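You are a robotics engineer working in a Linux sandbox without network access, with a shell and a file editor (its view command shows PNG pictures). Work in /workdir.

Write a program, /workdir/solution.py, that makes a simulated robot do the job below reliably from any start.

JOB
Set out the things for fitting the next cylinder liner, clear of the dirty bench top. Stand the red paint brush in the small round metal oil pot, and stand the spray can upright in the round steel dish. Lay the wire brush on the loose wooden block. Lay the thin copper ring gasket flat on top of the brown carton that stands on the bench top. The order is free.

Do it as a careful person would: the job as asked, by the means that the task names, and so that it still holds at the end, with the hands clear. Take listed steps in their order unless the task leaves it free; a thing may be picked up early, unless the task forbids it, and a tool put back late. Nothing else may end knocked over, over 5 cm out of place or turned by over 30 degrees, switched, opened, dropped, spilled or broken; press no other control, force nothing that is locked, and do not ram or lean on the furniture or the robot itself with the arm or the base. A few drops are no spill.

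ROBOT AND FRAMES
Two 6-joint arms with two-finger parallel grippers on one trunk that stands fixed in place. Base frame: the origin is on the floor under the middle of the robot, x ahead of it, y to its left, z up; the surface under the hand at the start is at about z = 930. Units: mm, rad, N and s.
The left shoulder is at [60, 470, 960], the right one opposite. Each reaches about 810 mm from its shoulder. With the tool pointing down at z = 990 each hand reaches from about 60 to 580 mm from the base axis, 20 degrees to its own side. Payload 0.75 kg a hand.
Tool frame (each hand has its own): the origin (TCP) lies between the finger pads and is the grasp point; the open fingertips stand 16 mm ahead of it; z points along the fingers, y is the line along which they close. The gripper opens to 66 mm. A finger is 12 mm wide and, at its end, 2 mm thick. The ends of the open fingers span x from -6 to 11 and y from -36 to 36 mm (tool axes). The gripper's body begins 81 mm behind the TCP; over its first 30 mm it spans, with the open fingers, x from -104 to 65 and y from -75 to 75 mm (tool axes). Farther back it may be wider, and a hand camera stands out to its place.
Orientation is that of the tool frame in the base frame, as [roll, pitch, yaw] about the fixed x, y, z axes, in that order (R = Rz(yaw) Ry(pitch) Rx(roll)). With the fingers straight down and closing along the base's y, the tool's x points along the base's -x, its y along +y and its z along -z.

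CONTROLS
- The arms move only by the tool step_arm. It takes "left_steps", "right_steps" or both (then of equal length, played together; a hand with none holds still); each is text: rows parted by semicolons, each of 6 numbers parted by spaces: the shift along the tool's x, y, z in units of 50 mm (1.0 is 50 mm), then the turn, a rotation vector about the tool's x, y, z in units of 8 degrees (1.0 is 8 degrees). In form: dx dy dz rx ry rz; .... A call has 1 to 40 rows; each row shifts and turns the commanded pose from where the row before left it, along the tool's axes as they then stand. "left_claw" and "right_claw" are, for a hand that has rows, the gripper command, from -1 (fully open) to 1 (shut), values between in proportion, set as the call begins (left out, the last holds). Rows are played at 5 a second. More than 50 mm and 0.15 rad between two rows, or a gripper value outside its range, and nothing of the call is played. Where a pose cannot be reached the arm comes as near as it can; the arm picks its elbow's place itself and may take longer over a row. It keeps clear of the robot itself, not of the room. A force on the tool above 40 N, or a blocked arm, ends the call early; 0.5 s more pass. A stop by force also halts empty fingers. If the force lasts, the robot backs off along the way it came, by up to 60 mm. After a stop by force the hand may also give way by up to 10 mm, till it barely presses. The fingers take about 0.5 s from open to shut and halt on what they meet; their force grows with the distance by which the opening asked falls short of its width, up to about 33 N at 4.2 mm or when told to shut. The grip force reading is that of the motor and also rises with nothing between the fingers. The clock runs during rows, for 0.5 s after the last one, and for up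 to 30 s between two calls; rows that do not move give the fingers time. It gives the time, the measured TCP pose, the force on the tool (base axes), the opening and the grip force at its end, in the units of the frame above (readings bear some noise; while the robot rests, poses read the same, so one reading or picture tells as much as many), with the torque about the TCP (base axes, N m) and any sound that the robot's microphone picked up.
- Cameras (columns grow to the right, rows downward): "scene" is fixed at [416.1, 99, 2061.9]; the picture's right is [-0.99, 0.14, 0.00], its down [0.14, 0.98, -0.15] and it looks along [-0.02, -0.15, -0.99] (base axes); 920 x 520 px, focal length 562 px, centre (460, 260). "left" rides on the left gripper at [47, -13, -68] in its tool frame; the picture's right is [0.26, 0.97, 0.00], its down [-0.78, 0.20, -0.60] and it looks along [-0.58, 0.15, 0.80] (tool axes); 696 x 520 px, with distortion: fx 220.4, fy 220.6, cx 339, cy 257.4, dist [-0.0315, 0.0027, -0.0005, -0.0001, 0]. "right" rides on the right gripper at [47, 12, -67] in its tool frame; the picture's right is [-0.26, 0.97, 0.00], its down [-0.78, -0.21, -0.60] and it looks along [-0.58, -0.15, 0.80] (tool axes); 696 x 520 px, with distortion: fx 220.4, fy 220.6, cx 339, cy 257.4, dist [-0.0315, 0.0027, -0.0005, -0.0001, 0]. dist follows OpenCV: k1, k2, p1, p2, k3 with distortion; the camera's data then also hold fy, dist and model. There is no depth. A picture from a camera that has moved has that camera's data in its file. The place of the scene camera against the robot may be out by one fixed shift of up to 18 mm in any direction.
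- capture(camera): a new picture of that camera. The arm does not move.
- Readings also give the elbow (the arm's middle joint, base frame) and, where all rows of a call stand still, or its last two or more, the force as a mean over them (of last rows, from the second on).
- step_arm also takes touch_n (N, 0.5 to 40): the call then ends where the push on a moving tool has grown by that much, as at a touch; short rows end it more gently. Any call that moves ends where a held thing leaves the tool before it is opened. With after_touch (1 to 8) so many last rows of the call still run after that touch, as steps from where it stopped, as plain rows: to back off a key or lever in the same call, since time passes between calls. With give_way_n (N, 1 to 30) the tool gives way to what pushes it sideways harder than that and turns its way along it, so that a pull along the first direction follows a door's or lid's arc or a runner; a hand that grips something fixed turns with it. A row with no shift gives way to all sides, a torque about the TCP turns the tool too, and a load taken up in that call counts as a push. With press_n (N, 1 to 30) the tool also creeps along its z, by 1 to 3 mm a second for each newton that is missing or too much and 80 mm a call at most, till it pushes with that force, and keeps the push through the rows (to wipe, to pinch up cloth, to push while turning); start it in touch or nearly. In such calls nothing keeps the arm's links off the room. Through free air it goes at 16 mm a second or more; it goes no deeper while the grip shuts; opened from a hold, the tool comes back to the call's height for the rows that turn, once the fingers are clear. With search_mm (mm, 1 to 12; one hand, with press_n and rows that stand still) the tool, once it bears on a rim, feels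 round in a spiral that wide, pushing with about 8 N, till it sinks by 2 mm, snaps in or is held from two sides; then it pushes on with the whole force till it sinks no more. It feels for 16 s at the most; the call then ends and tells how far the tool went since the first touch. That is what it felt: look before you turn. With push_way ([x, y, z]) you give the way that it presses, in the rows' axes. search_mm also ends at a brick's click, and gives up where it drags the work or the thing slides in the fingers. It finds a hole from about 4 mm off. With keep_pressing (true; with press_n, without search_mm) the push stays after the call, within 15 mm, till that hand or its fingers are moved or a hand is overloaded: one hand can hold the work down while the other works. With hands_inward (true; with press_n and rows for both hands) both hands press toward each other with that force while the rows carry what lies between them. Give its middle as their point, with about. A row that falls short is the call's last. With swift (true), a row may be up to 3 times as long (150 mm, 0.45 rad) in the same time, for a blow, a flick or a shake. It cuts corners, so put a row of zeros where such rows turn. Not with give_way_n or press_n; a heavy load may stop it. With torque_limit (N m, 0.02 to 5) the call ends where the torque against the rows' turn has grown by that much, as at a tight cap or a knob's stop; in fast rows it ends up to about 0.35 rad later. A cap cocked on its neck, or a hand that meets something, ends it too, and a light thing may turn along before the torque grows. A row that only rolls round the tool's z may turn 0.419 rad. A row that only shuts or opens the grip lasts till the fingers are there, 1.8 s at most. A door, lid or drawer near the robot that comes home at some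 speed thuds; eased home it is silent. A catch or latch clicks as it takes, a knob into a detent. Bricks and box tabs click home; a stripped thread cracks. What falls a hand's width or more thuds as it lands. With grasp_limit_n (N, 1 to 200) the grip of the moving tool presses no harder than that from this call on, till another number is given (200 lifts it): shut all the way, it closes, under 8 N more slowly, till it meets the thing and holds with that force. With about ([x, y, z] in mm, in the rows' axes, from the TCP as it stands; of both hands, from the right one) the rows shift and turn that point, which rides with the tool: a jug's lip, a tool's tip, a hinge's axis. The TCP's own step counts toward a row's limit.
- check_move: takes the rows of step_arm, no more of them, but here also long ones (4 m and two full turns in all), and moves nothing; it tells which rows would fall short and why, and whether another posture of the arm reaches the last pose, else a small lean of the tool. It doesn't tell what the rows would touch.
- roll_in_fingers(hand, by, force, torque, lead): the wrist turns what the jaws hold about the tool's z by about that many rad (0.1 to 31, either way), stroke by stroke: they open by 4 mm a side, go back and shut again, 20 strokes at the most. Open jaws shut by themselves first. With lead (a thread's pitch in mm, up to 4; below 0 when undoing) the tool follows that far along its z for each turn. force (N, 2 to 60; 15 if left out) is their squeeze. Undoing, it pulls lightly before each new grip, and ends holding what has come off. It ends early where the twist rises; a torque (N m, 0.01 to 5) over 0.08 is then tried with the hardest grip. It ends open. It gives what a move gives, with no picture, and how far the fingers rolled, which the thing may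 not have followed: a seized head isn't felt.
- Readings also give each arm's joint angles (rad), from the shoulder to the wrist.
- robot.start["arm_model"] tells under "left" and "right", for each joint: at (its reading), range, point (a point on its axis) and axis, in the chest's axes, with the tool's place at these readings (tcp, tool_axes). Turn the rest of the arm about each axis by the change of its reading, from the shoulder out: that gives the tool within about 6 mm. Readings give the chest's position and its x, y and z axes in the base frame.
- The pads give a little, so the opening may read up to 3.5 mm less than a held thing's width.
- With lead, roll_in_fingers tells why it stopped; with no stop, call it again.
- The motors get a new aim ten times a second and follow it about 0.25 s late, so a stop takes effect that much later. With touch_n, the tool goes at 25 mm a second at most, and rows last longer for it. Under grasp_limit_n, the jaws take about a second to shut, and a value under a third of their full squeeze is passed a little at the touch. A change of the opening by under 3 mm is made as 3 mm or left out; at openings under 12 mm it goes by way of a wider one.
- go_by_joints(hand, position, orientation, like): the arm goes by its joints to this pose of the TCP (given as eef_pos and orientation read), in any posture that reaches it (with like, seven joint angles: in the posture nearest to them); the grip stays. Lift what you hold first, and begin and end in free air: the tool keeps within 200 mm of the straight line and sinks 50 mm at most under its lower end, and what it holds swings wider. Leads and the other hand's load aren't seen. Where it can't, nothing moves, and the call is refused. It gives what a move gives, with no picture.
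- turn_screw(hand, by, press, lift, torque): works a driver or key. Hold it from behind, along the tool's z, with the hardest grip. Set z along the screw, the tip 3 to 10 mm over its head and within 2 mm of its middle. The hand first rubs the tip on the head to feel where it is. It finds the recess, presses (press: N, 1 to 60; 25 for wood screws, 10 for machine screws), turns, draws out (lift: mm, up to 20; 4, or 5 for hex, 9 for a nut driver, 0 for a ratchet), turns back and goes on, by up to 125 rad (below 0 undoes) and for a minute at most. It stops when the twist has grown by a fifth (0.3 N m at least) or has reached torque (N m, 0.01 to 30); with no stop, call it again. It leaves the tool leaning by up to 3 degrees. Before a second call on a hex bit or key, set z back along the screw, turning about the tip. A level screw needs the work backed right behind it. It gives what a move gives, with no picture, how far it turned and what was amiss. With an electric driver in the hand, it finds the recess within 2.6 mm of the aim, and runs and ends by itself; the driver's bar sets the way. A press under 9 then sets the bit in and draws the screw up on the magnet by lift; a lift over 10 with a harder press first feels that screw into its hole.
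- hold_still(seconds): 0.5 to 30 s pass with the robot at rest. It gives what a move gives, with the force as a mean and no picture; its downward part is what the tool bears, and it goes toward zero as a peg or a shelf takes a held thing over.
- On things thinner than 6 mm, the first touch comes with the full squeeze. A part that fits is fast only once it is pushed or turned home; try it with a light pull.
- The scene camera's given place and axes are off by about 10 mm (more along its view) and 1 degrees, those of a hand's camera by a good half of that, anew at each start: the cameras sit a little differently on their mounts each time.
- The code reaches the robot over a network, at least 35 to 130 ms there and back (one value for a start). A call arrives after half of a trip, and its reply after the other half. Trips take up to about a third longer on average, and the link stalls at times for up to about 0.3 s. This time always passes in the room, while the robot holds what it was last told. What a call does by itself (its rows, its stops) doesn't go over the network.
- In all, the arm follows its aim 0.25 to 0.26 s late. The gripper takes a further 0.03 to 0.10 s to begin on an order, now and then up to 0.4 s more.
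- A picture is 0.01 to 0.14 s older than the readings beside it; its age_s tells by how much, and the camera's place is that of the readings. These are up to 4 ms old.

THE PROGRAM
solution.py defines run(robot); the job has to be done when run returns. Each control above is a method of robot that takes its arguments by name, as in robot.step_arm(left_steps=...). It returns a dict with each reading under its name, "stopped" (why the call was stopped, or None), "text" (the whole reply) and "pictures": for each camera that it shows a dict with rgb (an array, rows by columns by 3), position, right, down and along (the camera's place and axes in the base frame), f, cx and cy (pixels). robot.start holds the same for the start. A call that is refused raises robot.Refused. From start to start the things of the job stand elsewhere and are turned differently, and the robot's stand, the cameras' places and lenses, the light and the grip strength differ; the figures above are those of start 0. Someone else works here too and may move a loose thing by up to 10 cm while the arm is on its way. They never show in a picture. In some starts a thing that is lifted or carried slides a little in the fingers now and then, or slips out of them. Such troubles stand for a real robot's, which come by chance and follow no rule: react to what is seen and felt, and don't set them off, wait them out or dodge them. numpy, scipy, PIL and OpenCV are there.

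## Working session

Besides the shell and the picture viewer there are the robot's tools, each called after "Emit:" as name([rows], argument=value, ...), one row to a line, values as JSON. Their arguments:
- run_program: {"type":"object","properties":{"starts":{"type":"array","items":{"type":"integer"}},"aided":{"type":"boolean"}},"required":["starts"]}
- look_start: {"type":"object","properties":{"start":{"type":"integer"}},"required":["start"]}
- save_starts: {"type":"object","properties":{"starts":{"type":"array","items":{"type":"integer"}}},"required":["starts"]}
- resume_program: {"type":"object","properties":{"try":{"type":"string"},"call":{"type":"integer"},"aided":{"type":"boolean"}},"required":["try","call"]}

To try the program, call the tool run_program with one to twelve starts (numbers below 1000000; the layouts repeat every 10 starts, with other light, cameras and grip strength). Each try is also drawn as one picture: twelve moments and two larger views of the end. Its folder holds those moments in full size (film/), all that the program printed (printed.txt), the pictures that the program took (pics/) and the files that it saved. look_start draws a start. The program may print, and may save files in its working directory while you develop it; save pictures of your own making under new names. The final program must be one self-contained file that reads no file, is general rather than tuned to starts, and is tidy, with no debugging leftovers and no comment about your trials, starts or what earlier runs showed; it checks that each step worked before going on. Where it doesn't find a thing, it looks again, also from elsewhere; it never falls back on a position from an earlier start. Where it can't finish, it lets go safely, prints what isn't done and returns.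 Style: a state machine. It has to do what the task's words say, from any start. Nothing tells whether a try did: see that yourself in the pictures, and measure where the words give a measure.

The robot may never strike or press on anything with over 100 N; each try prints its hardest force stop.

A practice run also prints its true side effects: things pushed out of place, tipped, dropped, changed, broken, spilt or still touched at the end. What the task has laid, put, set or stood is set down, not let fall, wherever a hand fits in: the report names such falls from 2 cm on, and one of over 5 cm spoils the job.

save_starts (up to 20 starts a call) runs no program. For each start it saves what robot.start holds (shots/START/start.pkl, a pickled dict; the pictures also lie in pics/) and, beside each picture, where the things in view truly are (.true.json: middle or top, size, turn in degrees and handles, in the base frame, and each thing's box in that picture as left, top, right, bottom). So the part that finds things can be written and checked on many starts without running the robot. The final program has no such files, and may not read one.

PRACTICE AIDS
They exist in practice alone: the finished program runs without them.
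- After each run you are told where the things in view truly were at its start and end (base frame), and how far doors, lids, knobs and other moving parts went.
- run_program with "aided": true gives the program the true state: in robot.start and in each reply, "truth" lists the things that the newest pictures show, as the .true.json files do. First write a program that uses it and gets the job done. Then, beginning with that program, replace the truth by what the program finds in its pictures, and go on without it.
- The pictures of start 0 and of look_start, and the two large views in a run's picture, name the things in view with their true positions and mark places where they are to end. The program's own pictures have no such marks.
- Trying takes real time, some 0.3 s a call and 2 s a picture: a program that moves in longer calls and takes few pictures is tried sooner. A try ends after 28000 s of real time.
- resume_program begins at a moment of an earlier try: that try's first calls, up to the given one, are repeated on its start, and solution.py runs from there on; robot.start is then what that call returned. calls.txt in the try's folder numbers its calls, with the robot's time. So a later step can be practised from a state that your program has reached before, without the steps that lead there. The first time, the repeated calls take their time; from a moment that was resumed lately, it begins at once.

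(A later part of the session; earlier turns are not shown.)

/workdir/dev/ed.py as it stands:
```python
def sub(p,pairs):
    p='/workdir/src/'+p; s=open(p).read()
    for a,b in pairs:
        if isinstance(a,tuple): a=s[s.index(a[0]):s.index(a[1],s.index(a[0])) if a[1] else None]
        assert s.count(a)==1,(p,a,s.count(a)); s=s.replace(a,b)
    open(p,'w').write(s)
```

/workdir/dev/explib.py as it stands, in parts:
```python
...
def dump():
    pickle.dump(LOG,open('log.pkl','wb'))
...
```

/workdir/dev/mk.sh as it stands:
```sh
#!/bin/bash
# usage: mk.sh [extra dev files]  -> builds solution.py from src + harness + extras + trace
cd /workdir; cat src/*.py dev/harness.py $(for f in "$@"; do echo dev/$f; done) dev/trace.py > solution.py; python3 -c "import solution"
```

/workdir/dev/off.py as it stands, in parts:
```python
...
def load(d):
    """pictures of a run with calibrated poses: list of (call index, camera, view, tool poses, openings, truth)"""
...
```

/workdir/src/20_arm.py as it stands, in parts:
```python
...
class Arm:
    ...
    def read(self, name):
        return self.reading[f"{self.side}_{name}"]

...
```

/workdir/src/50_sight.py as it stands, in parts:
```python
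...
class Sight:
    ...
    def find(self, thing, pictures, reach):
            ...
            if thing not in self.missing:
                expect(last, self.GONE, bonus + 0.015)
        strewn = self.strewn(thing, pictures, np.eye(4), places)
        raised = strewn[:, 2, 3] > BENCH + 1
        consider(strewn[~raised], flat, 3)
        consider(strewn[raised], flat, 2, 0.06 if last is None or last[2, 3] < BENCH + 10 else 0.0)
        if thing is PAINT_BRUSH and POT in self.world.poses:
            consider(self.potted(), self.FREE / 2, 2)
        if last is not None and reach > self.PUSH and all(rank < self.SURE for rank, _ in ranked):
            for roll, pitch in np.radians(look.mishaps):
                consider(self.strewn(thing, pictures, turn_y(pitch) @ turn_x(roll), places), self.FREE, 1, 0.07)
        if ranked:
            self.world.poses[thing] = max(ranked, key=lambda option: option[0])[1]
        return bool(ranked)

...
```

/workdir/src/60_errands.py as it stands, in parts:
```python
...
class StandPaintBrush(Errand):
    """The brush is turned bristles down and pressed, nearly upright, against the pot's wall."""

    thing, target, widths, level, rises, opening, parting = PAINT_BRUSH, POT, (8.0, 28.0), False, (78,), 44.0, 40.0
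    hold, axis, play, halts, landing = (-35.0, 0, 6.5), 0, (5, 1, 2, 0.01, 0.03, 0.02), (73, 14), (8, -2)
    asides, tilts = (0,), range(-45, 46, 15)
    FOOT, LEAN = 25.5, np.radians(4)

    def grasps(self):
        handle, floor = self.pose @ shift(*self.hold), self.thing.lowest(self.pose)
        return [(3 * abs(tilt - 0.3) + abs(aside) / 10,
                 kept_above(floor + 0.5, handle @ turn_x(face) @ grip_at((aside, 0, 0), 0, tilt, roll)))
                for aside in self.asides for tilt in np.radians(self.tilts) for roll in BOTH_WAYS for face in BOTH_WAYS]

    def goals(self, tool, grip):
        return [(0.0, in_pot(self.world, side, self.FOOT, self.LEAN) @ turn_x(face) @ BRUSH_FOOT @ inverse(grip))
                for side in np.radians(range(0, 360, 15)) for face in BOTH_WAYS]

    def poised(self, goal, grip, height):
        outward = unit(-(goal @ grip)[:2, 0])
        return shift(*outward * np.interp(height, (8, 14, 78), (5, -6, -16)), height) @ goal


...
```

```bash
cd /workdir && cat src/*.py > solution.py && python3 -c "import solution" && ls runs | tail -30 && cat dev/r1.py dev/b8.py dev/ed.py && cat runs/024_start44*/notes.txt | grep -v -E '^ +[0-9]+ [lr] ' | tail -90 | cut -c1-200
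```

```text
015_start8
015_start9
016_start21
016_start22
016_start24
016_start25
016_start26
016_start27
017_start30
017_start31
017_start32
017_start33
017_start34
017_start35
017_start36
017_start37
017_start38
017_start39
018_start31
018_start34
018_start41
018_start44
018_start46
018_start47
019_start31
020_start47
021_start44
022_start44
023_start44
024_start44
exec(open('/workdir/dev/off.py').read())
rows=[]
for spec in sys.argv[1:]:
    run,i,name=spec.split(':'); R=Replay(run.replace('/','_start')); i=int(i); th=[t for t in THINGS if name in t.name][0]
    while not [f for f in R.L[i][2].get('finds',[]) if f['thing']==th.name]: i+=1
    pics=R.pics(i); f=[f for f in R.L[i][2]['finds'] if f['thing']==th.name][0]
    R.w.poses={BYNAME[k]:v for k,v in f['poses'].items()}; R.S.missing=[]
    bo=R.S.refined
    def b(*a):
        r=bo(*a)
        for P in r: print('  %.2f'%R.S.merit(th,pics,P[None])[0],len(a[2]),R.desc(th,P)[len(th.name):].split('true')[0])
        return r
    R.S.refined=b; print(run,i)
    ok=R.S.find(th,pics,170 if len(pics)>1 else 450); P=R.w.poses.get(th,true_pose(R,th)); print(ok,R.desc(th,P)); T=true_pose(R,th); poses=[P,R.S.refine(th,pics,T,T,np.array([2,2,0,0,0,0.02]))]
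    for n,Q in zip(('found','true'),poses): print(n,'%.2f'%R.S.merit(th,pics,Q[None])[0],[(np.round(p.edge_score(LOOKS[th],Q[None],1),2).ravel().tolist(),p.colour_score(LOOKS[th],Q[None]).round(2).tolist()) for p in pics])
    rows.append(R.view(pics,th,poses[::-1],k=3,half=86))
rows=[[r[0]]+[cv2.resize(x,None,fx=1/3,fy=1/3,interpolation=cv2.INTER_AREA) for x in r[1:]] for r in rows]
one=[r[0] for r in rows if len(r)==1]; rows=[r for r in rows if len(r)>1]+[one[a:a+3] for a in range(0,len(one),3)]
show(rows)
# replay all logged finds with the present code; also with the last pose shifted as by a push
exec(open('/workdir/dev/off.py').read())
rng=np.random.default_rng(0); n=collections.Counter()
for run in runs(*sys.argv[2:]):
    R=Replay(run); seen=set()
    for i in R.caps:
        rec=R.L[i][2]
        if i<44 or not rec.get('finds') or i>265: continue
        pics=R.pics(i)
        for f in rec['finds']:
            th=BYNAME[f['thing']]; t=R.truth[TNAME[th]]; key=(th.name,tuple(t['centre']),len(pics)>1 and rec['mark'])
            if key in seen or f['last'] is None: continue
            seen.add(key); tc=apply(R.G,t['centre'])[0]
            for push in ([0,1] if sys.argv[1]=='push' and t['tilt']<3 and t['foot_top_z'][0]<932 else [0]):
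                R.w.poses={BYNAME[k]:v for k,v in f['poses'].items()}; R.S.missing=[]
                if push: a=rng.uniform(0,7); R.w.poses[th]=shift(*rng.uniform(40,100)*np.array([np.cos(a),np.sin(a)]))@f['last']@turn_z(rng.uniform(-.3,.3))
                ok=R.S.find(th,pics,170 if len(pics)>1 else 450); P=R.w.poses[th]
                e=np.linalg.norm(apply(P,[0,0,(199 if th is CAN else th.height)/2])[0]-tc); n[push]+=1
                if not ok or e>7: print(run[2:].replace('_start','/'),i,rec['mark'][0],len(pics),'push' if push else '',ok,'m%.2f e%.0f'%(R.S.merit(th,pics,P[None])[0],e),R.desc(th,P),flush=True)
print(n)
def sub(p,pairs):
    p='/workdir/src/'+p; s=open(p).read()
    for a,b in pairs:
        if isinstance(a,tuple): a=s[s.index(a[0]):s.index(a[1],s.index(a[0])) if a[1] else None]
        assert s.count(a)==1,(p,a,s.count(a)); s=s.replace(a,b)
    open(p,'w').write(s)
== approach 77 ShiftWireBrush left
    find m 0.43 moved 1 wire brush [482, 471, 950] yaw -119 tilt 0  ERR [-6, 3, 0] true yaw -119.0 tilt 0 z [930.0, 970.0]
== grasp 80 ShiftWireBrush left
    find m 0.34 moved 1 wire brush [482, 472, 950] yaw -119 tilt 0  ERR [-6, 4, 0] true yaw -119.0 tilt 0 z [930.0, 970.0]
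== carry 86 ShiftWireBrush left
    find m 0.27 moved 0 wooden block [496, 273, 950] yaw 179 tilt 0  ERR [-4, 3, 0] true yaw 0.0 tilt 0 z [930.0, 970.0]
    in_hand expected wire brush [431, 521, 993] yaw -118 tilt 0  ERR [-4, 3, 0] true yaw -119.0 tilt 6 z [971.0, 1014.0]
    in_hand seen     wire brush [428, 523, 994] yaw -118 tilt 1  ERR [-7, 5, 1] true yaw -119.0 tilt 6 z [971.0, 1014.0]
    find m 0.28 moved 0 wooden block [496, 273, 950] yaw 179 tilt 0  ERR [-4, 3, 0] true yaw 0.0 tilt 0 z [930.0, 970.0]
    plan cost 5.1 cpu 3.7
== set_down 93 ShiftWireBrush left
    in_hand expected wire brush [433, 521, 957] yaw -118 tilt 0  ERR [-7, 4, 0] true yaw -119.0 tilt 7 z [932.0, 981.0]
    in_hand seen     wire brush [433, 521, 957] yaw -118 tilt 0  ERR [-7, 4, 0] true yaw -119.0 tilt 7 z [932.0, 981.0]
== release 98 ShiftWireBrush left
== survey 100 ShiftWireBrush left
    find m 0.28 moved 6 wire brush [434, 521, 950] yaw -116 tilt 0  ERR [-6, 5, 0] true yaw -117.0 tilt 0 z [930.0, 970.0]
== approach 102 ShiftWireBrush left
    find m 0.26 moved 2 wire brush [435, 522, 950] yaw -116 tilt 0  ERR [-5, 6, 0] true yaw -117.0 tilt 0 z [930.0, 970.0]
== grasp 105 ShiftWireBrush left
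    find m 0.20 moved 2 wire brush [435, 520, 950] yaw -116 tilt 0  ERR [-5, 4, 0] true yaw -117.0 tilt 0 z [930.0, 970.0]
== carry 110 ShiftWireBrush left
    find m 0.28 moved 0 wooden block [496, 273, 950] yaw 179 tilt 0  ERR [-4, 3, 0] true yaw 0.0 tilt 0 z [930.0, 970.0]
    in_hand expected wire brush [436, 590, 996] yaw -116 tilt 0  ERR [-8, 4, 0] true yaw -117.0 tilt 5 z [974.0, 1019.0]
    in_hand seen     wire brush [437, 590, 993] yaw -117 tilt 2  ERR [-7, 4, -3] true yaw -117.0 tilt 5 z [974.0, 1019.0]
    find m 0.27 moved 0 wooden block [496, 273, 950] yaw 179 tilt 0  ERR [-4, 3, 0] true yaw 0.0 tilt 0 z [930.0, 970.0]
    plan cost 4.0 cpu 3.6
== set_down 117 ShiftWireBrush left
    in_hand expected wire brush [435, 590, 959] yaw -117 tilt 0  ERR [-7, 4, -2] true yaw -117.0 tilt 4 z [937.0, 985.0]
    in_hand seen     wire brush [435, 590, 959] yaw -117 tilt 0  ERR [-7, 4, -2] true yaw -117.0 tilt 4 z [937.0, 985.0]
== release 121 ShiftWireBrush left
== survey 123 ShiftWireBrush left
== choose 125 NoneType left
    plan cost 15.3 cpu 3.0
== approach 125 LayWireBrush left
    find m 0.26 moved 7 wire brush [432, 585, 950] yaw -117 tilt 0  ERR [-8, -2, 0] true yaw -117.0 tilt 0 z [930.0, 970.0]
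    find m 0.24 moved 0 wire brush [432, 585, 950] yaw -117 tilt 0  ERR [-8, -2, 0] true yaw -117.0 tilt 0 z [930.0, 970.0]
== grasp 131 LayWireBrush left
    find m 0.17 moved 1 wire brush [432, 584, 950] yaw -117 tilt 0  ERR [-8, -3, 0] true yaw -117.0 tilt 0 z [930.0, 970.0]
== survey 139 LayWireBrush left
    find m 0.07 moved 31 wire brush [460, 570, 950] yaw -117 tilt 0  ERR [-2, -4, 6] true yaw -118.0 tilt 83 z [927.0, 962.0]
== choose 141 NoneType left
    plan cost 15.3 cpu 2.4
== approach 141 LayWireBrush left
    find m -0.02 moved 0 wire brush [460, 570, 950] yaw -117 tilt 0  ERR [-2, -4, 6] true yaw -118.0 tilt 83 z [927.0, 962.0]
== grasp 144 LayWireBrush left
    find m -0.11 moved 0 wire brush [460, 570, 950] yaw -117 tilt 0  ERR [-2, -4, 6] true yaw -118.0 tilt 83 z [927.0, 962.0]
== carry 151 LayWireBrush left
    find m 0.26 moved 0 wooden block [496, 273, 950] yaw 179 tilt 0  ERR [-4, 3, 0] true yaw 0.0 tilt 0 z [930.0, 970.0]
!! SETBACK carry the wire brush has slipped out
== recover 155 LayWireBrush left
== survey 157 LayWireBrush left
    find m 0.10 moved 4 wire brush [458, 569, 950] yaw -118 tilt 0  ERR [-3, -6, 6] true yaw -117.0 tilt 83 z [927.0, 962.0]
== choose 159 NoneType left
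    plan cost 15.3 cpu 2.7
== approach 159 LayWireBrush left
    find m 0.03 moved 63 wire brush [420, 613, 950] yaw -115 tilt 0  ERR [15, 31, 6] true yaw -116.0 tilt 83 z [927.0, 962.0]
    find m 0.03 moved 0 wire brush [420, 613, 950] yaw -115 tilt 0  ERR [15, 31, 6] true yaw -116.0 tilt 83 z [927.0, 962.0]
== survey 165 LayWireBrush left
    find m 0.06 moved 8 wire brush [419, 607, 950] yaw -118 tilt 0  ERR [14, 25, 6] true yaw -116.0 tilt 83 z [927.0, 962.0]
== choose 167 NoneType left
    plan cost 15.3 cpu 2.6
== approach 167 LayWireBrush left
    find m 0.05 moved 10 wire brush [411, 600, 950] yaw -116 tilt 0  ERR [6, 18, 6] true yaw -116.0 tilt 83 z [927.0, 962.0]
    find m 0.10 moved 9 wire brush [407, 592, 950] yaw -116 tilt 0  ERR [2, 10, 6] true yaw -116.0 tilt 83 z [927.0, 962.0]
    find m 0.10 moved 0 wire brush [407, 592, 950] yaw -116 tilt 0  ERR [2, 10, 6] true yaw -116.0 tilt 83 z [927.0, 962.0]
== survey 176 LayWireBrush left
    find m 0.09 moved 14 wire brush [404, 578, 950] yaw -117 tilt 0  ERR [-1, -4, 6] true yaw -116.0 tilt 83 z [927.0, 962.0]
== choose 178 NoneType left
    plan cost 15.2 cpu 2.7
== approach 178 LayWireBrush left
    find m -0.05 moved 0 wire brush [404, 578, 950] yaw -117 tilt 0  ERR [-1, -4, 6] true yaw -116.0 tilt 83 z [927.0, 962.0]
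== grasp 181 LayWireBrush left
    find m -0.02 moved 0 wire brush [404, 578, 950] yaw -117 tilt 0  ERR [-1, -4, 6] true yaw -116.0 tilt 83 z [927.0, 962.0]
== carry 188 LayWireBrush left
    find m 0.28 moved 0 wooden block [496, 273, 950] yaw 179 tilt 0  ERR [-4, 3, 0] true yaw 0.0 tilt 0 z [930.0, 970.0]
!! SETBACK carry the wire brush has slipped out
== recover 192 LayWireBrush left
== survey 194 LayWireBrush left
    find m 0.08 moved 8 wire brush [405, 577, 950] yaw -120 tilt 0  ERR [-3, -7, 6] true yaw -120.0 tilt 83 z [927.0, 962.0]
== choose 196 NoneType left
    plan cost inf cpu 0.0
== finish 196 LayWireBrush left
cpu 74.767758755
```

```bash
cd /workdir && cat dev/off.py && python3 dev/r1.py 024/44:139:wire 024/44:141:wire 024/44:144:wire 2>&1 | cut -c1-200
```

```text
import sys,pickle,glob,json,time
src=''.join(open(f).read() for f in sorted(glob.glob('/workdir/src/*.py'))); exec(src)
np.set_printoptions(precision=2,suppress=True,linewidth=200)
class Rb: pass
def load(d):
    """pictures of a run with calibrated poses: list of (call index, camera, view, tool poses, openings, truth)"""
    d=glob.glob('/workdir/runs/'+d+'*')[0]
    L=pickle.load(open(d+'/log.pkl','rb')); C=pickle.load(open(d+'/cal.pkl','rb'))
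    r=Rb(); r.start=L[0][2]; arms={s:Arm(r,s) for s in('left','right')}; out=[]; known={}
    for s,a in arms.items(): a.offsets,a.mount,a.lens=C['arms'][s]
    for i,(n,k,rep) in enumerate(L):
        if 'left_eef_pos' in rep:
            for a in arms.values(): a.reading=rep
        for t in rep.get('truth',[]) or []: known[t['name']]=t
        for c,p in rep.get('pictures',{}).items():
            v=View(p); v=v.at(C['scene']) if c=='scene' else v.at(arms[c].camera_pose(arms[c].read_joints(),arms[c].offsets,arms[c].mount))
            out.append(dict(i=i,cam=c,view=v,tool={s:a.pose for s,a in arms.items()},q={s:a.joints for s,a in arms.items()},w={s:a.opening for s,a in arms.items()},truth=dict(known)))
    return out,arms
def plane(view,o,u,v,ur,vr,k=4,grid=10):
    U,V=np.meshgrid(np.arange(ur[0],ur[1],1/k),np.arange(vr[1],vr[0],-1/k))
    im=sample(view.rgb,view.project(np.array(o)+U[...,None]*np.array(u)+V[...,None]*np.array(v)),cv2.INTER_CUBIC)
    im=(255*(im/255)**0.7).astype(np.uint8)
    for a in range(int(np.ceil(ur[0]/grid))*grid,ur[1],grid):
        for b in range(int(np.ceil(vr[0]/grid))*grid,vr[1],grid):
            cv2.circle(im,(int((a-ur[0])*k),int((vr[1]-b)*k)),1,(0,255,0) if a and b%50 else (0,255,255),-1)
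        if a%(2*grid)==0: cv2.putText(im,str(a),(int((a-ur[0])*k)-8,10),0,0.35,(255,255,0),1)
    for b in range(int(np.ceil(vr[0]/grid))*grid,vr[1],grid):
        if b%(2*grid)==0: cv2.putText(im,str(b),(0,int((vr[1]-b)*k)+3),0,0.35,(255,255,0),1)
    return im
def show(rows,f='/workdir/dev/h.png'):
    def pad(i,h,w): return cv2.copyMakeBorder(i,0,h-i.shape[0],0,w-i.shape[1],0)
    R=[np.hstack([pad(i,max(j.shape[0] for j in r),i.shape[1]) for i in r]) for r in rows]
    cv2.imwrite(f,np.vstack([pad(r,r.shape[0],max(x.shape[1] for x in R)) for r in R])[:,:,::-1])
exec(open('/workdir/dev/truthsight.py').read().split('class Sight')[0])
def load_true(run):
    """as load, with the transform from the true frame into the calibrated one"""
    O,arms=load(run); R=pickle.load(open('/workdir/dev/rows_%s.pkl'%run,'rb'))
    P=np.array([r['tool'][:3,3] for r in R]); Q=np.array([r['true_tool'][:3,3] for r in R])
    s=least_squares(lambda x:(apply(shift(x[0],x[1],0)@turn_z(x[2]),Q)-P).ravel(),np.zeros(3),loss='soft_l1'); G=shift(s.x[0],s.x[1],0)@turn_z(s.x[2])
    return O,arms,G
def shot(n):
    s=pickle.load(open('/workdir/shots/%d/start.pkl'%n,'rb')); T={t['name']:t for t in json.load(open('/workdir/shots/%d/pics/000_scene.true.json'%n))['things']}
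    return s,T
def draw(im,v,th,P,col=(0,255,0)):
    pr=LOOKS[th].edges; eye=(inverse(P)@np.r_[v.position,1])[:3]; rays=unit(eye-pr[:,:3]); a=unit(np.cross(pr[:,3:6],rays))
    pts=pr[:,:3]+pr[:,9:10]*a*np.sign((a*pr[:,6:9]).sum(-1,keepdims=True)+1e-9); sd=(rays*pr[:,6:9]).sum(-1); ok=(sd>pr[:,10])&(sd<pr[:,11])
    k=im.shape[0]/v.rgb.shape[0]
    for x,y in (v.project(apply(P,pts[ok]))+0.5)*k-0.5: cv2.circle(im,(int(round(x)),int(round(y))),1 if k>1.5 else 0,col,-1)
def held(run,name):
    """pairs of hand views (after closing, after the carry) in the tool frame, with the record of in_hand"""
    d=sorted(glob.glob('/workdir/runs/'+run+'*'),key=len)[0]; L=pickle.load(open(d+'/log.pkl','rb')); C=pickle.load(open(d+'/cal.pkl','rb')); out=[]
    for i,(n,k,r) in enumerate(L):
        if 'in_hand' in r and r['in_hand']['thing']==name:
            cam=k['camera']; j=max(j for j in range(i) if L[j][0]=='capture' and L[j][1]['camera']==cam)
            off,mount,lens=C['arms'][cam]; V=[View(L[x][2]['pictures'][cam]).at(from_vector(mount)@lens) for x in(j,i)]
            known={}
            for e in L[:i+1]:
                for t in e[2].get('truth',[]) or []: known[t['name']]=t
            out.append(dict(r['in_hand'],A=V[0],B=V[1],i=i,run=run,cam=cam,mark=r['mark'],truth=known,w=[e[2][cam+'_grip_width'] for e in L[:i] if cam+'_grip_width' in e[2]][-1]))
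    return out
BYNAME={t.name:t for t in THINGS}
class Replay:
    """the sight as it stood at a call of a logged run"""
    def __init__(s,run):
        d=sorted(glob.glob('/workdir/runs/'+run+'*'),key=len)[0]; s.L=L=pickle.load(open(d+'/log.pkl','rb')); s.C=C=pickle.load(open(d+'/cal.pkl','rb'))
        s.r=r=Rb(); r.start=L[0][2]; s.arms={k:Arm(r,k) for k in('left','right')}
        for k,a in s.arms.items(): a.offsets,a.mount,a.lens=C['arms'][k]
        s.w=World(list(s.arms.values())); s.cal=Calibration(r,list(s.arms.values())); s.cal.given=C['scene']; s.S=Sight(r,list(s.arms.values()),s.cal,s.w)
        s.caps=[i for i,e in enumerate(L) if e[0]=='capture']; s.done=0
    def goto(s,i):
        for a in s.arms.values(): a.reading=[e[2] for e in s.L[:i+1] if 'left_joint angles' in e[2]][-1]
        s.truth={}
        for e in s.L[:i+1]:
            for t in e[2].get('truth',[]) or []: s.truth[t['name']]=t
        rec=s.L[i][2]; f=(rec.get('finds') or [rec.get('in_hand')])[0]
        if f: s.w.poses={BYNAME[k]:v for k,v in f['poses'].items()}; s.w.edge=f.get('edge',s.w.edge)
    def pic(s,i):
        cam=s.L[i][1]['camera']; s.r.capture=lambda camera:s.L[i][2]
        return s.S.picture(s.arms.get(cam))
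    def pics(s,i):
        if not s.done:
            s.done=1
            for j in s.caps:
                if s.L[j][2]['mark'][0] in('calibrate','survey') and j<50: s.goto(j); s.pic(j)
        s.goto(i); cam=s.L[i][1]['camera']
        return [s.pic(i)] if cam=='scene' else [s.pic(i-1),s.pic(i)]
    def desc(s,th,P):
        t=s.truth.get(TNAME[th]); c=apply(P,[0,0,(199 if th is CAN else th.height)/2])[0]
        return '%s %s yaw %d tilt %d'%(th.name,c.round().astype(int).tolist(),np.degrees(bearing(P[:,0])),np.degrees(np.arccos(min(P[2,2],1))))+(' ERR %s true yaw %s tilt %s'%((c-t['centre']).round().astype(int).tolist(),t['yaw'],t['tilt']) if t else '')
    def view(s,pics,th,poses,k=2,half=170):
        ims=[]
        for p in pics:
            im=cv2.resize((255*(p.view.rgb/255)**0.7).astype(np.uint8),None,fx=k,fy=k,interpolation=cv2.INTER_CUBIC)
            hid=cv2.resize((p.robot.heights>0).astype(np.uint8),None,fx=k,fy=k,interpolation=0); cv2.drawContours(im,cv2.findContours(hid,1,1)[0],-1,(0,128,255),1)
            for P,c in zip(poses,[(0,255,0),(255,0,255),(255,255,0)]): draw(im,p.view,th,P,c)
            if p.view.focal[0]>400:
                x,y=np.clip(p.view.project(poses[0][:3,3]),half,[920-half,520-half]).astype(int); im=im[(y-half)*k:(y+half)*k,(x-half)*k:(x+half)*k]
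            ims.append(im)
        return ims
def gauge(L):
    """the rigid move from the true frame into the calibrated one, from the finds of the resting things"""
    T={}; P=[]; Q=[]
    for i,e in enumerate(L):
        for t in e[2].get('truth',[]) or []: T[t['name']]=t
        for f in e[2].get('finds',[]):
            th=BYNAME[f['thing']]
            if i>=44 and f['merit']>0.15 and f['pose'][2,2]>0.9999 and th is not CAN and TNAME[th] in T:
                P.append(f['pose'][:3,3]); Q.append(truth_pose(T[TNAME[th]])[:3,3])
    P,Q=np.array(P),np.array(Q)
    s=least_squares(lambda x:(apply(shift(x[0],x[1],0)@turn_z(x[2]),Q)-P)[:,:2].ravel(),np.zeros(3),loss='cauchy')
    return shift(s.x[0],s.x[1],0)@turn_z(s.x[2])
def true_pose(R,th):
    t=R.truth[TNAME[th]]; P=truth_pose(t)
    if th is CAN and t['tilt']<20: P=P@turn_z(np.radians(t['yaw']))
    return R.G@P
_init=Replay.__init__
def _i(s,run):
    _init(s,run); s.G=gauge(s.L); s.run=run
Replay.__init__=_i
def runs(*pats): return [d.split('/')[-1] for p in pats for d in sorted(glob.glob('/workdir/runs/'+p+'*'))]
Traceback (most recent call last):
  File "/workdir/dev/r1.py", line 4, in <module>
    run,i,name=spec.split(':'); R=Replay(run.replace('/','_start')); i=int(i); th=[t for t in THINGS if name in t.name][0]
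                                  ~~~~~~^^^^^^^^^^^^^^^^^^^^^^^^^^^
  File "<string>", line 118, in _i
  File "<string>", line 66, in __init__
  File "<string>", line 246, in __init__
KeyError: 'left'
```

```bash
cd /workdir && python3 - <<'E'
import pickle,os,shutil,glob
a=glob.glob('runs/018_start44*')[0]; b=glob.glob('runs/024_start44*')[0]
A=pickle.load(open(a+'/log.pkl','rb')); B=pickle.load(open(b+'/log.pkl','rb'))
os.makedirs('runs/924_start44',exist_ok=True)
pickle.dump(A[:78]+B[1:],open('runs/924_start44/log.pkl','wb')); shutil.copy(b+'/cal.pkl','runs/924_start44/cal.pkl')
E
python3 dev/r1.py 924/44:139:wire 924/44:141:wire 924/44:144:wire 2>&1 | cut -c1-200
```

```text
924/44 141
  0.05 1  [464, 579, 950] yaw -116 tilt 0 ERR [2, 5, 6] 
  0.10 167  [459, 567, 950] yaw -118 tilt 0 ERR [-3, -7, 6] 
  0.06 167  [476, 599, 950] yaw -119 tilt 0 ERR [14, 25, 6] 
  0.06 167  [467, 582, 950] yaw -121 tilt 0 ERR [5, 8, 6] 
  -0.02 1673  [487, 292, 990] yaw -1 tilt 0 ERR [25, -282, 46] 
  -0.07 1673  [516, 293, 990] yaw 177 tilt 0 ERR [54, -281, 46] 
  0.10 349  [453, 578, 959] yaw 62 tilt 99 ERR [-9, 4, 15] 
  0.11 539  [453, 576, 963] yaw 62 tilt 100 ERR [-9, 2, 19] 
  0.10 826  [465, 594, 979] yaw 59 tilt 93 ERR [3, 20, 35] 
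  0.17 354  [456, 579, 951] yaw -118 tilt 81 ERR [-6, 5, 7] 
  0.17 482  [456, 574, 969] yaw -119 tilt 82 ERR [-6, 0, 25] 
  0.16 770  [457, 575, 973] yaw -115 tilt 85 ERR [-5, 1, 29] 
  0.12 1214  [459, 572, 955] yaw -118 tilt 176 ERR [-3, -2, 11] 
  0.08 640  [468, 582, 972] yaw -119 tilt 169 ERR [6, 8, 28] 
  0.13 1202  [457, 556, 993] yaw -114 tilt 160 ERR [-5, -18, 49] 
  0.11 1840  [459, 567, 951] yaw -118 tilt 1 ERR [-3, -7, 7] 
  0.10 369  [461, 567, 964] yaw -119 tilt 6 ERR [-1, -7, 20] 
  0.09 192  [457, 563, 951] yaw -117 tilt 8 ERR [-5, -11, 7] 
True wire brush [464, 579, 950] yaw -116 tilt 0 ERR [2, 5, 6] true yaw -118.0 tilt 83
found 0.05 [([0.16, 0.56], [0.84])]
true 0.02 [([0.19, 0.58], [0.59])]
924/44 141
  0.05 1  [464, 579, 950] yaw -116 tilt 0 ERR [2, 5, 6] 
  0.10 167  [459, 567, 950] yaw -118 tilt 0 ERR [-3, -7, 6] 
  0.06 167  [476, 599, 950] yaw -119 tilt 0 ERR [14, 25, 6] 
  0.06 167  [467, 582, 950] yaw -121 tilt 0 ERR [5, 8, 6] 
  -0.02 1673  [487, 292, 990] yaw -1 tilt 0 ERR [25, -282, 46] 
  -0.07 1673  [516, 293, 990] yaw 177 tilt 0 ERR [54, -281, 46] 
  0.10 349  [453, 578, 959] yaw 62 tilt 99 ERR [-9, 4, 15] 
  0.11 539  [453, 576, 963] yaw 62 tilt 100 ERR [-9, 2, 19] 
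  0.10 826  [465, 594, 979] yaw 59 tilt 93 ERR [3, 20, 35] 
  0.17 354  [456, 579, 951] yaw -118 tilt 81 ERR [-6, 5, 7] 
  0.17 482  [456, 574, 969] yaw -119 tilt 82 ERR [-6, 0, 25] 
  0.16 770  [457, 575, 973] yaw -115 tilt 85 ERR [-5, 1, 29] 
  0.12 1214  [459, 572, 955] yaw -118 tilt 176 ERR [-3, -2, 11] 
  0.08 640  [468, 582, 972] yaw -119 tilt 169 ERR [6, 8, 28] 
  0.13 1202  [457, 556, 993] yaw -114 tilt 160 ERR [-5, -18, 49] 
  0.11 1840  [459, 567, 951] yaw -118 tilt 1 ERR [-3, -7, 7] 
  0.10 369  [461, 567, 964] yaw -119 tilt 6 ERR [-1, -7, 20] 
  0.09 192  [457, 563, 951] yaw -117 tilt 8 ERR [-5, -11, 7] 
True wire brush [464, 579, 950] yaw -116 tilt 0 ERR [2, 5, 6] true yaw -118.0 tilt 83
found 0.05 [([0.16, 0.56], [0.84])]
true 0.02 [([0.19, 0.58], [0.59])]
924/44 144
  0.03 1  [456, 569, 950] yaw -116 tilt 0 ERR [-6, -5, 6] 
  0.06 2500  [459, 575, 950] yaw -116 tilt 0 ERR [-3, 1, 6] 
  0.02 2500  [469, 590, 950] yaw -117 tilt 0 ERR [7, 16, 6] 
  0.03 2500  [464, 573, 950] yaw 64 tilt 0 ERR [2, -1, 6] 
True wire brush [460, 570, 950] yaw -117 tilt 0 ERR [-2, -4, 6] true yaw -118.0 tilt 83
found -0.05 [([0.12, 0.26], [0.5]), ([-0.01, 0.47], [0.53])]
true -0.07 [([0.03, 0.15], [0.08]), ([0.11, 0.46], [0.39])]
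```

View /workdir/dev/h.png

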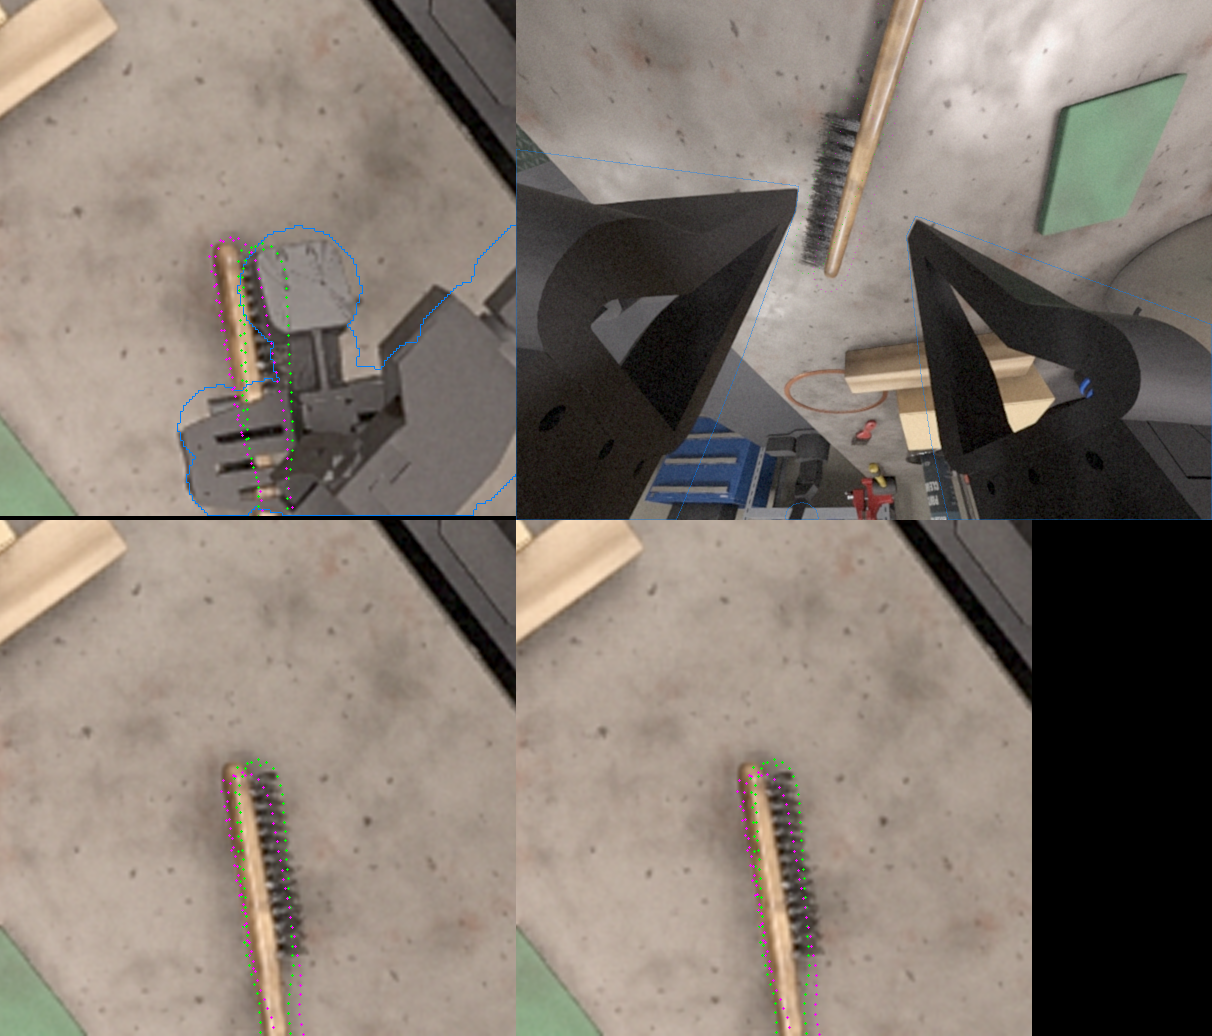

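```bash
cd /workdir && cp -r src /tmp/src_before && python3 - <<'E'
exec(open('/workdir/dev/ed.py').read())
sub('50_sight.py',[("if last is not None and reach > self.PUSH and all(rank < self.SURE for rank, _ in ranked):","if last is not None and all(rank < self.SURE for rank, _ in ranked):")])
E
python3 dev/r1.py 924/44:142:wire 924/44:145:wire 924/44:160:wire 924/44:168:wire 924/44:179:wire 2>&1 | grep -v '^  ' | cut -c1-200
```

```text
924/44 144
True wire brush [453, 579, 947] yaw -117 tilt 84 ERR [-9, 5, 3] true yaw -118.0 tilt 83
found 0.31 [([0.12, 0.21], [0.35]), ([0.31, 0.54], [0.93])]
true -0.07 [([0.03, 0.15], [0.08]), ([0.11, 0.46], [0.39])]
924/44 147
True wire brush [451, 576, 947] yaw -116 tilt 83 ERR [-11, 2, 3] true yaw -118.0 tilt 83
found 0.30 [([0.1, 0.15], [0.18]), ([0.3, 0.48], [0.88])]
true -0.09 [([0.02, 0.07], [0.0]), ([0.05, 0.4], [0.34])]
924/44 162
True wire brush [398, 586, 950] yaw -117 tilt 79 ERR [-7, 4, 6] true yaw -116.0 tilt 83
found 0.11 [([0.01, 0.09], [0.17]), ([0.19, 0.36], [0.52])]
true -0.05 [([0.01, 0.11], [-0.01]), ([0.06, 0.28], [0.43])]
924/44 170
True wire brush [396, 587, 947] yaw -115 tilt 84 ERR [-9, 5, 3] true yaw -116.0 tilt 83
found 0.41 [([0.19, 0.38], [0.76]), ([0.35, 0.6], [1.02])]
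true -0.10 [([0.11, 0.39], [0.3]), ([0.09, 0.53], [0.49])]
924/44 181
True wire brush [395, 585, 948] yaw -115 tilt 85 ERR [-10, 3, 4] true yaw -116.0 tilt 83
found 0.35 [([0.17, 0.32], [0.6]), ([0.32, 0.55], [0.93])]
true -0.08 [([0.06, 0.29], [0.24]), ([0.11, 0.46], [0.4])]
```

```bash
cd /workdir && sed -i 's/if not ok or e>7: print/if not ok or e>7 or abs(np.degrees(np.arccos(min(abs(P[2,2]),1)))-min(t["tilt"],180-t["tilt"]))>12: print/' dev/b8.py && (time python3 dev/b8.py no 016 018 > /tmp/b8a.txt 2>&1 &  time python3 dev/b8.py no 017 > /tmp/b8b.txt 2>&1; wait); cut -c1-170 /tmp/b8a.txt /tmp/b8b.txt
```

```text
6/21 211 survey 1  True m0.23 e4 paint brush [577, -121, 993] yaw -15 tilt 123 ERR [-8, -4, 1] true yaw -15.0 tilt 141
6/22 195 survey 1  True m0.21 e7 paint brush [604, -31, 1023] yaw -141 tilt 79 ERR [-2, -15, 1] true yaw -163.0 tilt 85
6/25 165 approach 2  True m-0.18 e50 paint brush [383, -191, 936] yaw -8 tilt 0 ERR [18, 44, 0] true yaw -8.0 tilt 1
6/25 205 survey 1  True m0.22 e8 paint brush [641, -181, 1024] yaw 129 tilt 83 ERR [-3, 2, 2] true yaw -179.0 tilt 86
8/31 78 approach 2  True m0.16 e15 wire brush [549, 420, 950] yaw 107 tilt 0 ERR [13, -17, 0] true yaw 108.0 tilt 0
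8/34 183 survey 1  True m0.18 e34 paint brush [512, 19, 1020] yaw -79 tilt 105 ERR [7, 18, 28] true yaw -35.0 tilt 141
8/44 45 survey 1  True m0.16 e10 spray can [354, -329, 1030] yaw 172 tilt 0 ERR [1, 13, 0] true yaw -146.0 tilt 0
8/44 196 survey 1  True m0.23 e7 paint brush [503, -4, 1022] yaw -9 tilt 97 ERR [-1, -3, 0] true yaw -32.0 tilt 95
Counter({0: 409})
7/30 190 survey 1  True m0.25 e11 paint brush [601, -168, 1024] yaw 121 tilt 94 ERR [0, 14, 2] true yaw 166.0 tilt 85
7/32 196 survey 1  True m0.21 e9 paint brush [527, -40, 1022] yaw -1 tilt 87 ERR [-3, -1, 0] true yaw 16.0 tilt 94
7/35 185 survey 1  True m0.24 e9 paint brush [642, -190, 1024] yaw 119 tilt 83 ERR [-2, 4, 2] true yaw 166.0 tilt 87
Counter({0: 321})
real	3m49.584s
user	3m25.156s
sys	0m12.121s

real	4m55.219s
user	4m22.438s
sys	0m17.538s
```

```bash
cd /workdir && cat > dev/t1.py <<'E'
import pickle,glob,sys
for pat in sys.argv[1:]:
  for d in sorted(glob.glob('/workdir/runs/'+pat+'*')):
    L=pickle.load(open(d+'/log.pkl','rb')); seq=[]
    for i,(n,k,r) in enumerate(L):
        m=r.get('mark')
        for t in r.get('truth',[]) or []:
            if t['name']=='paint brush' and t['tilt']>30:
                pot=[u for u in r['truth'] if u['name']=='oil pot']
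                e=(m[0][:4],t['tilt'],t['yaw'],t['foot_top_z'][0], [round(a-b) for a,b in zip(t['centre'][:2],pot[0]['centre'][:2])] if pot else None)
                if not seq or seq[-1][1:]!=e[1:]: seq.append(e)
    print(d.split('/')[-1],seq[-4:])
E
python3 dev/t1.py 015 016 017 018 | cut -c1-230
```

```text
015_start10 [('set_', 86, -179.0, 945.0, [24, -6]), ('set_', 86, 179.0, 942.0, [25, -9]), ('set_', 85, 171.0, 934.0, [32, -8]), ('rele', 85, 166.0, 934.0, [32, -8])]
015_start3 [('gras', 141, -22.0, 931.0, [-32, 13]), ('put_', 140, -22.0, 1007.0, [-17, 9]), ('put_', 159, -23.0, 978.0, [-8, 3]), ('rele', 179, -24.0, 987.0, [-10, 3])]
015_start6 [('carr', 86, 164.0, 1018.0, [-7, 8]), ('carr', 86, 165.0, 1018.0, [-7, 8]), ('carr', 91, 57.0, 1011.0, [24, 3]), ('put_', 67, 82.0, 1061.0, [-8, -21])]
015_start7 [('carr', 98, 23.0, 1053.0, [-20, -10]), ('carr', 95, 19.0, 1014.0, [-12, -6]), ('carr', 95, 19.0, 1013.0, [-12, -6]), ('put_', 61, -106.0, 988.0, [-175, -87])]
015_start8 [('set_', 90, -135.0, 945.0, [26, 7]), ('set_', 90, -164.0, 934.0, [28, 7]), ('rele', 90, 12.0, 934.0, [28, 7]), ('rele', 90, 15.0, 934.0, [27, 7])]
015_start9 [('set_', 92, -17.0, 946.0, [24, 13]), ('set_', 91, -26.0, 934.0, [23, 15]), ('rele', 123, 30.0, 932.0, [-13, -8]), ('rele', 141, 32.0, 931.0, [-29, -19])]
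016_start21 [('set_', 94, -14.0, 1002.0, [-19, 5]), ('set_', 94, -10.0, 944.0, [-27, 8]), ('set_', 96, -14.0, 934.0, [-32, 9]), ('rele', 141, -15.0, 931.0, [-33, 8])]
016_start22 [('set_', 87, 171.0, 945.0, [25, 9]), ('set_', 87, 171.0, 946.0, [25, 9]), ('set_', 86, -174.0, 934.0, [30, 8]), ('rele', 85, -163.0, 934.0, [31, 9])]
016_start24 [('set_', 92, -29.0, 1002.0, [-14, 9]), ('set_', 92, -25.0, 944.0, [-23, 14]), ('set_', 93, -35.0, 934.0, [-26, 16]), ('rele', 93, -29.0, 934.0, [-26, 15])]
016_start25 [('set_', 86, 179.0, 945.0, [28, -1]), ('set_', 86, -177.0, 944.0, [27, 0]), ('set_', 86, -178.0, 944.0, [27, 0]), ('set_', 86, -179.0, 934.0, [32, 0])]
016_start26 [('set_', 88, -166.0, 952.0, [24, -8]), ('set_', 88, -174.0, 949.0, [25, -8]), ('set_', 88, -177.0, 934.0, [30, -8]), ('rele', 88, 166.0, 934.0, [30, -9])]
016_start27 [('set_', 94, -14.0, 944.0, [-24, 1]), ('set_', 94, -15.0, 945.0, [-24, -2]), ('set_', 94, -7.0, 934.0, [-32, 0]), ('rele', 95, 1.0, 934.0, [-32, -1])]
017_start30 [('set_', 86, 166.0, 1003.0, [18, -5]), ('set_', 86, 167.0, 944.0, [25, -7]), ('set_', 86, 157.0, 934.0, [30, -9]), ('rele', 85, 166.0, 934.0, [31, -9])]
017_start31 []
017_start32 [('set_', 94, 20.0, 946.0, [-30, -9]), ('set_', 93, 21.0, 946.0, [-30, -9]), ('set_', 94, 24.0, 934.0, [-29, -8]), ('rele', 94, 16.0, 934.0, [-30, -8])]
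017_start33 [('set_', 86, -139.0, 1004.0, [14, 9]), ('set_', 86, -148.0, 946.0, [21, 14]), ('set_', 86, -145.0, 934.0, [27, 17]), ('rele', 86, -149.0, 934.0, [27, 17])]
017_start34 [('set_', 94, -14.0, 1005.0, [-16, 8]), ('set_', 94, -16.0, 1003.0, [-15, 5]), ('set_', 94, -15.0, 943.0, [-26, 8]), ('set_', 94, -14.0, 934.0, [-31, 8])]
017_start35 [('set_', 88, 154.0, 944.0, [25, -10]), ('set_', 88, 153.0, 944.0, [25, -10]), ('set_', 87, 154.0, 934.0, [30, -9]), ('rele', 87, 166.0, 934.0, [30, -8])]
017_start36 [('carr', 86, -118.0, 1011.0, [10, 14]), ('set_', 86, -117.0, 1004.0, [10, 13]), ('set_', 86, -118.0, 946.0, [14, 21]), ('set_', 86, -120.0, 934.0, [17, 27])]
017_start37 [('set_', 94, 5.0, 944.0, [-25, 1]), ('set_', 94, 4.0, 944.0, [-25, 1]), ('set_', 94, 2.0, 934.0, [-32, 1]), ('rele', 95, 0.0, 934.0, [-33, 1])]
017_start38 [('set_', 86, 156.0, 943.0, [26, -10]), ('set_', 86, 157.0, 942.0, [26, -10]), ('set_', 85, 156.0, 934.0, [31, -10]), ('rele', 85, 166.0, 934.0, [31, -9])]
017_start39 [('set_', 85, -174.0, 941.0, [24, 7]), ('set_', 86, -177.0, 945.0, [24, 8]), ('set_', 86, -177.0, 934.0, [31, 9]), ('rele', 85, -163.0, 934.0, [31, 10])]
018_start31 [('set_', 94, -10.0, 944.0, [-26, 9]), ('set_', 94, -11.0, 944.0, [-26, 9]), ('set_', 95, -9.0, 934.0, [-31, 8]), ('rele', 95, -14.0, 934.0, [-32, 9])]
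018_start34 [('set_', 96, -14.0, 939.0, [-22, 17]), ('set_', 96, -14.0, 939.0, [-22, 18]), ('set_', 97, -16.0, 933.0, [-29, 17]), ('rele', 141, -35.0, 931.0, [-28, 19])]
018_start41 [('set_', 94, -17.0, 941.0, [-25, 4]), ('set_', 94, -10.0, 944.0, [-25, 4]), ('set_', 95, -8.0, 934.0, [-31, 7]), ('rele', 95, -14.0, 934.0, [-31, 8])]
018_start44 [('set_', 94, -4.0, 946.0, [-22, 14]), ('set_', 94, -5.0, 946.0, [-22, 14]), ('set_', 94, -4.0, 934.0, [-27, 14]), ('rele', 95, -32.0, 934.0, [-28, 18])]
018_start46 [('set_', 86, -114.0, 950.0, [14, 21]), ('set_', 85, -116.0, 944.0, [13, 21]), ('set_', 85, -120.0, 934.0, [16, 27]), ('rele', 83, -120.0, 933.0, [18, 29])]
018_start47 [('set_', 94, -7.0, 947.0, [-27, 1]), ('set_', 94, -1.0, 944.0, [-27, 3]), ('set_', 95, -3.0, 934.0, [-32, 1]), ('rele', 96, 1.0, 934.0, [-33, 0])]
```

```bash
cd /workdir && python3 - <<'E'
exec(open('/workdir/dev/ed.py').read())
sub('60_errands.py',[("FOOT, LEAN = 25.5, np.radians(4)","FOOT, LEAN = 27.0, np.radians(2.5)")])
E
ls runs/024_start44*; sed -n '1,3p;136,142p' runs/024_start44*/calls.txt | cut -c1-150; echo '{"run":"024_start44","call":139}' > dev/resume.json; dev/mk.sh
```

```text
cal.pkl
calls.txt
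film
film.png
log.pkl
notes.txt
pics
printed.txt
snaps.pkl
solution.py
1 6.7 s step_arm
2 7.4 s go_by_joints
3 11.2 s step_arm
136 264.1 s step_arm
137 269.9 s step_arm
138 272.4 s step_arm
139 274.2 s step_arm
140 280.8 s step_arm
141 280.8 s capture
142 293.5 s step_arm
```

Emit:
resume_program(try="024_start44", call=139, aided=true)

```text
start 44: the program ran to its end; ended at 570 s after 129 calls; force stops 0; side effects: none; picture: runs/025_start44/film.png
truly, at the start (base frame, mm): paint brush middle [340.0, -78.0, 937.0], turned -112.0 degrees; oil pot middle [536.0, -24.0, 960.0], turned -42.0 degrees; spray can middle [353.0, -342.0, 1029.0], turned -146.0 degrees; steel parts dish middle [501.0, -193.0, 951.0], turned -95.0 degrees; wire brush middle [488.0, 468.0, 950.0], turned -119.0 degrees; wooden block middle [500.0, 270.0, 950.0], turned 0.0 degrees; copper gasket middle [330.0, 150.0, 931.0], turned -90.0 degrees; liner seals box middle [540.0, 150.0, 965.0], turned -90.0 degrees; spray button middle [352.0, -342.0, 1138.0], slid to -0.0 (shut 0.0, open 4.0); head nut middle [506.0, -464.0, 940.0], turned -39.0 degrees; head nut middle [500.0, -416.0, 940.0], turned -56.0 degrees; rubber mallet middle [300.0, -600.0, 959.0], turned -90.0 degrees; head nut middle [506.0, -368.0, 940.0], turned -73.0 degrees; exhaust valve middle [575.0, -420.0, 1024.0], turned -90.0 degrees; head nut middle [500.0, -320.0, 940.0], turned -90.0 degrees; inlet valve middle [575.0, -330.0, 1024.0], turned -90.0 degrees
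truly, at the end (base frame, mm): paint brush middle [505.0, -8.0, 1022.0], turned -29.0 degrees; oil pot middle [533.0, -23.0, 960.0], turned -42.0 degrees; spray can middle [499.0, -190.0, 1043.0], turned -128.0 degrees; steel parts dish middle [501.0, -193.0, 951.0], turned -95.0 degrees; wire brush middle [484.0, 277.0, 984.0], turned -1.0 degrees; wooden block middle [500.0, 270.0, 950.0], turned 0.0 degrees; copper gasket middle [590.0, 133.0, 1001.0], turned -69.0 degrees; liner seals box middle [595.0, 141.0, 965.0], turned -89.0 degrees; vice jaw middle [205.0, -840.0, 1000.0], slid to 0.0 (shut 0.0, open 80.0); vice screw bar middle [130.0, -840.0, 976.0], turned to 0.0 degrees (shut 0.0, open 200.0); rubber mallet middle [300.0, -600.0, 959.0], turned -90.0 degrees
truly, parts that move: spray button slides from 0 (shut) to 4 (open) mm: -0 at the start, -0 to -0 on the way, -0 at the end; vice jaw slides from 0 (shut) to 80 (open) mm: 0 at the start, 0 to 0 on the way, 0 at the end; vice screw bar turns from 0 (shut) to 200 (open) degrees: 0 at the start, 0 to 0 on the way, 0 at the end; reel drum turns from 0 (shut) to 360 (open) degrees: -0 at the start, -0 to -0 on the way, -0 at the end; lamp switch turns from -12 (shut) to 12 (open) degrees: 12 at the start, 12 to 12 on the way, 12 at the end; spanner drawer slides from 0 (shut) to 340 (open) mm: 0 at the start, 0 to 0 on the way, 0 at the end
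```

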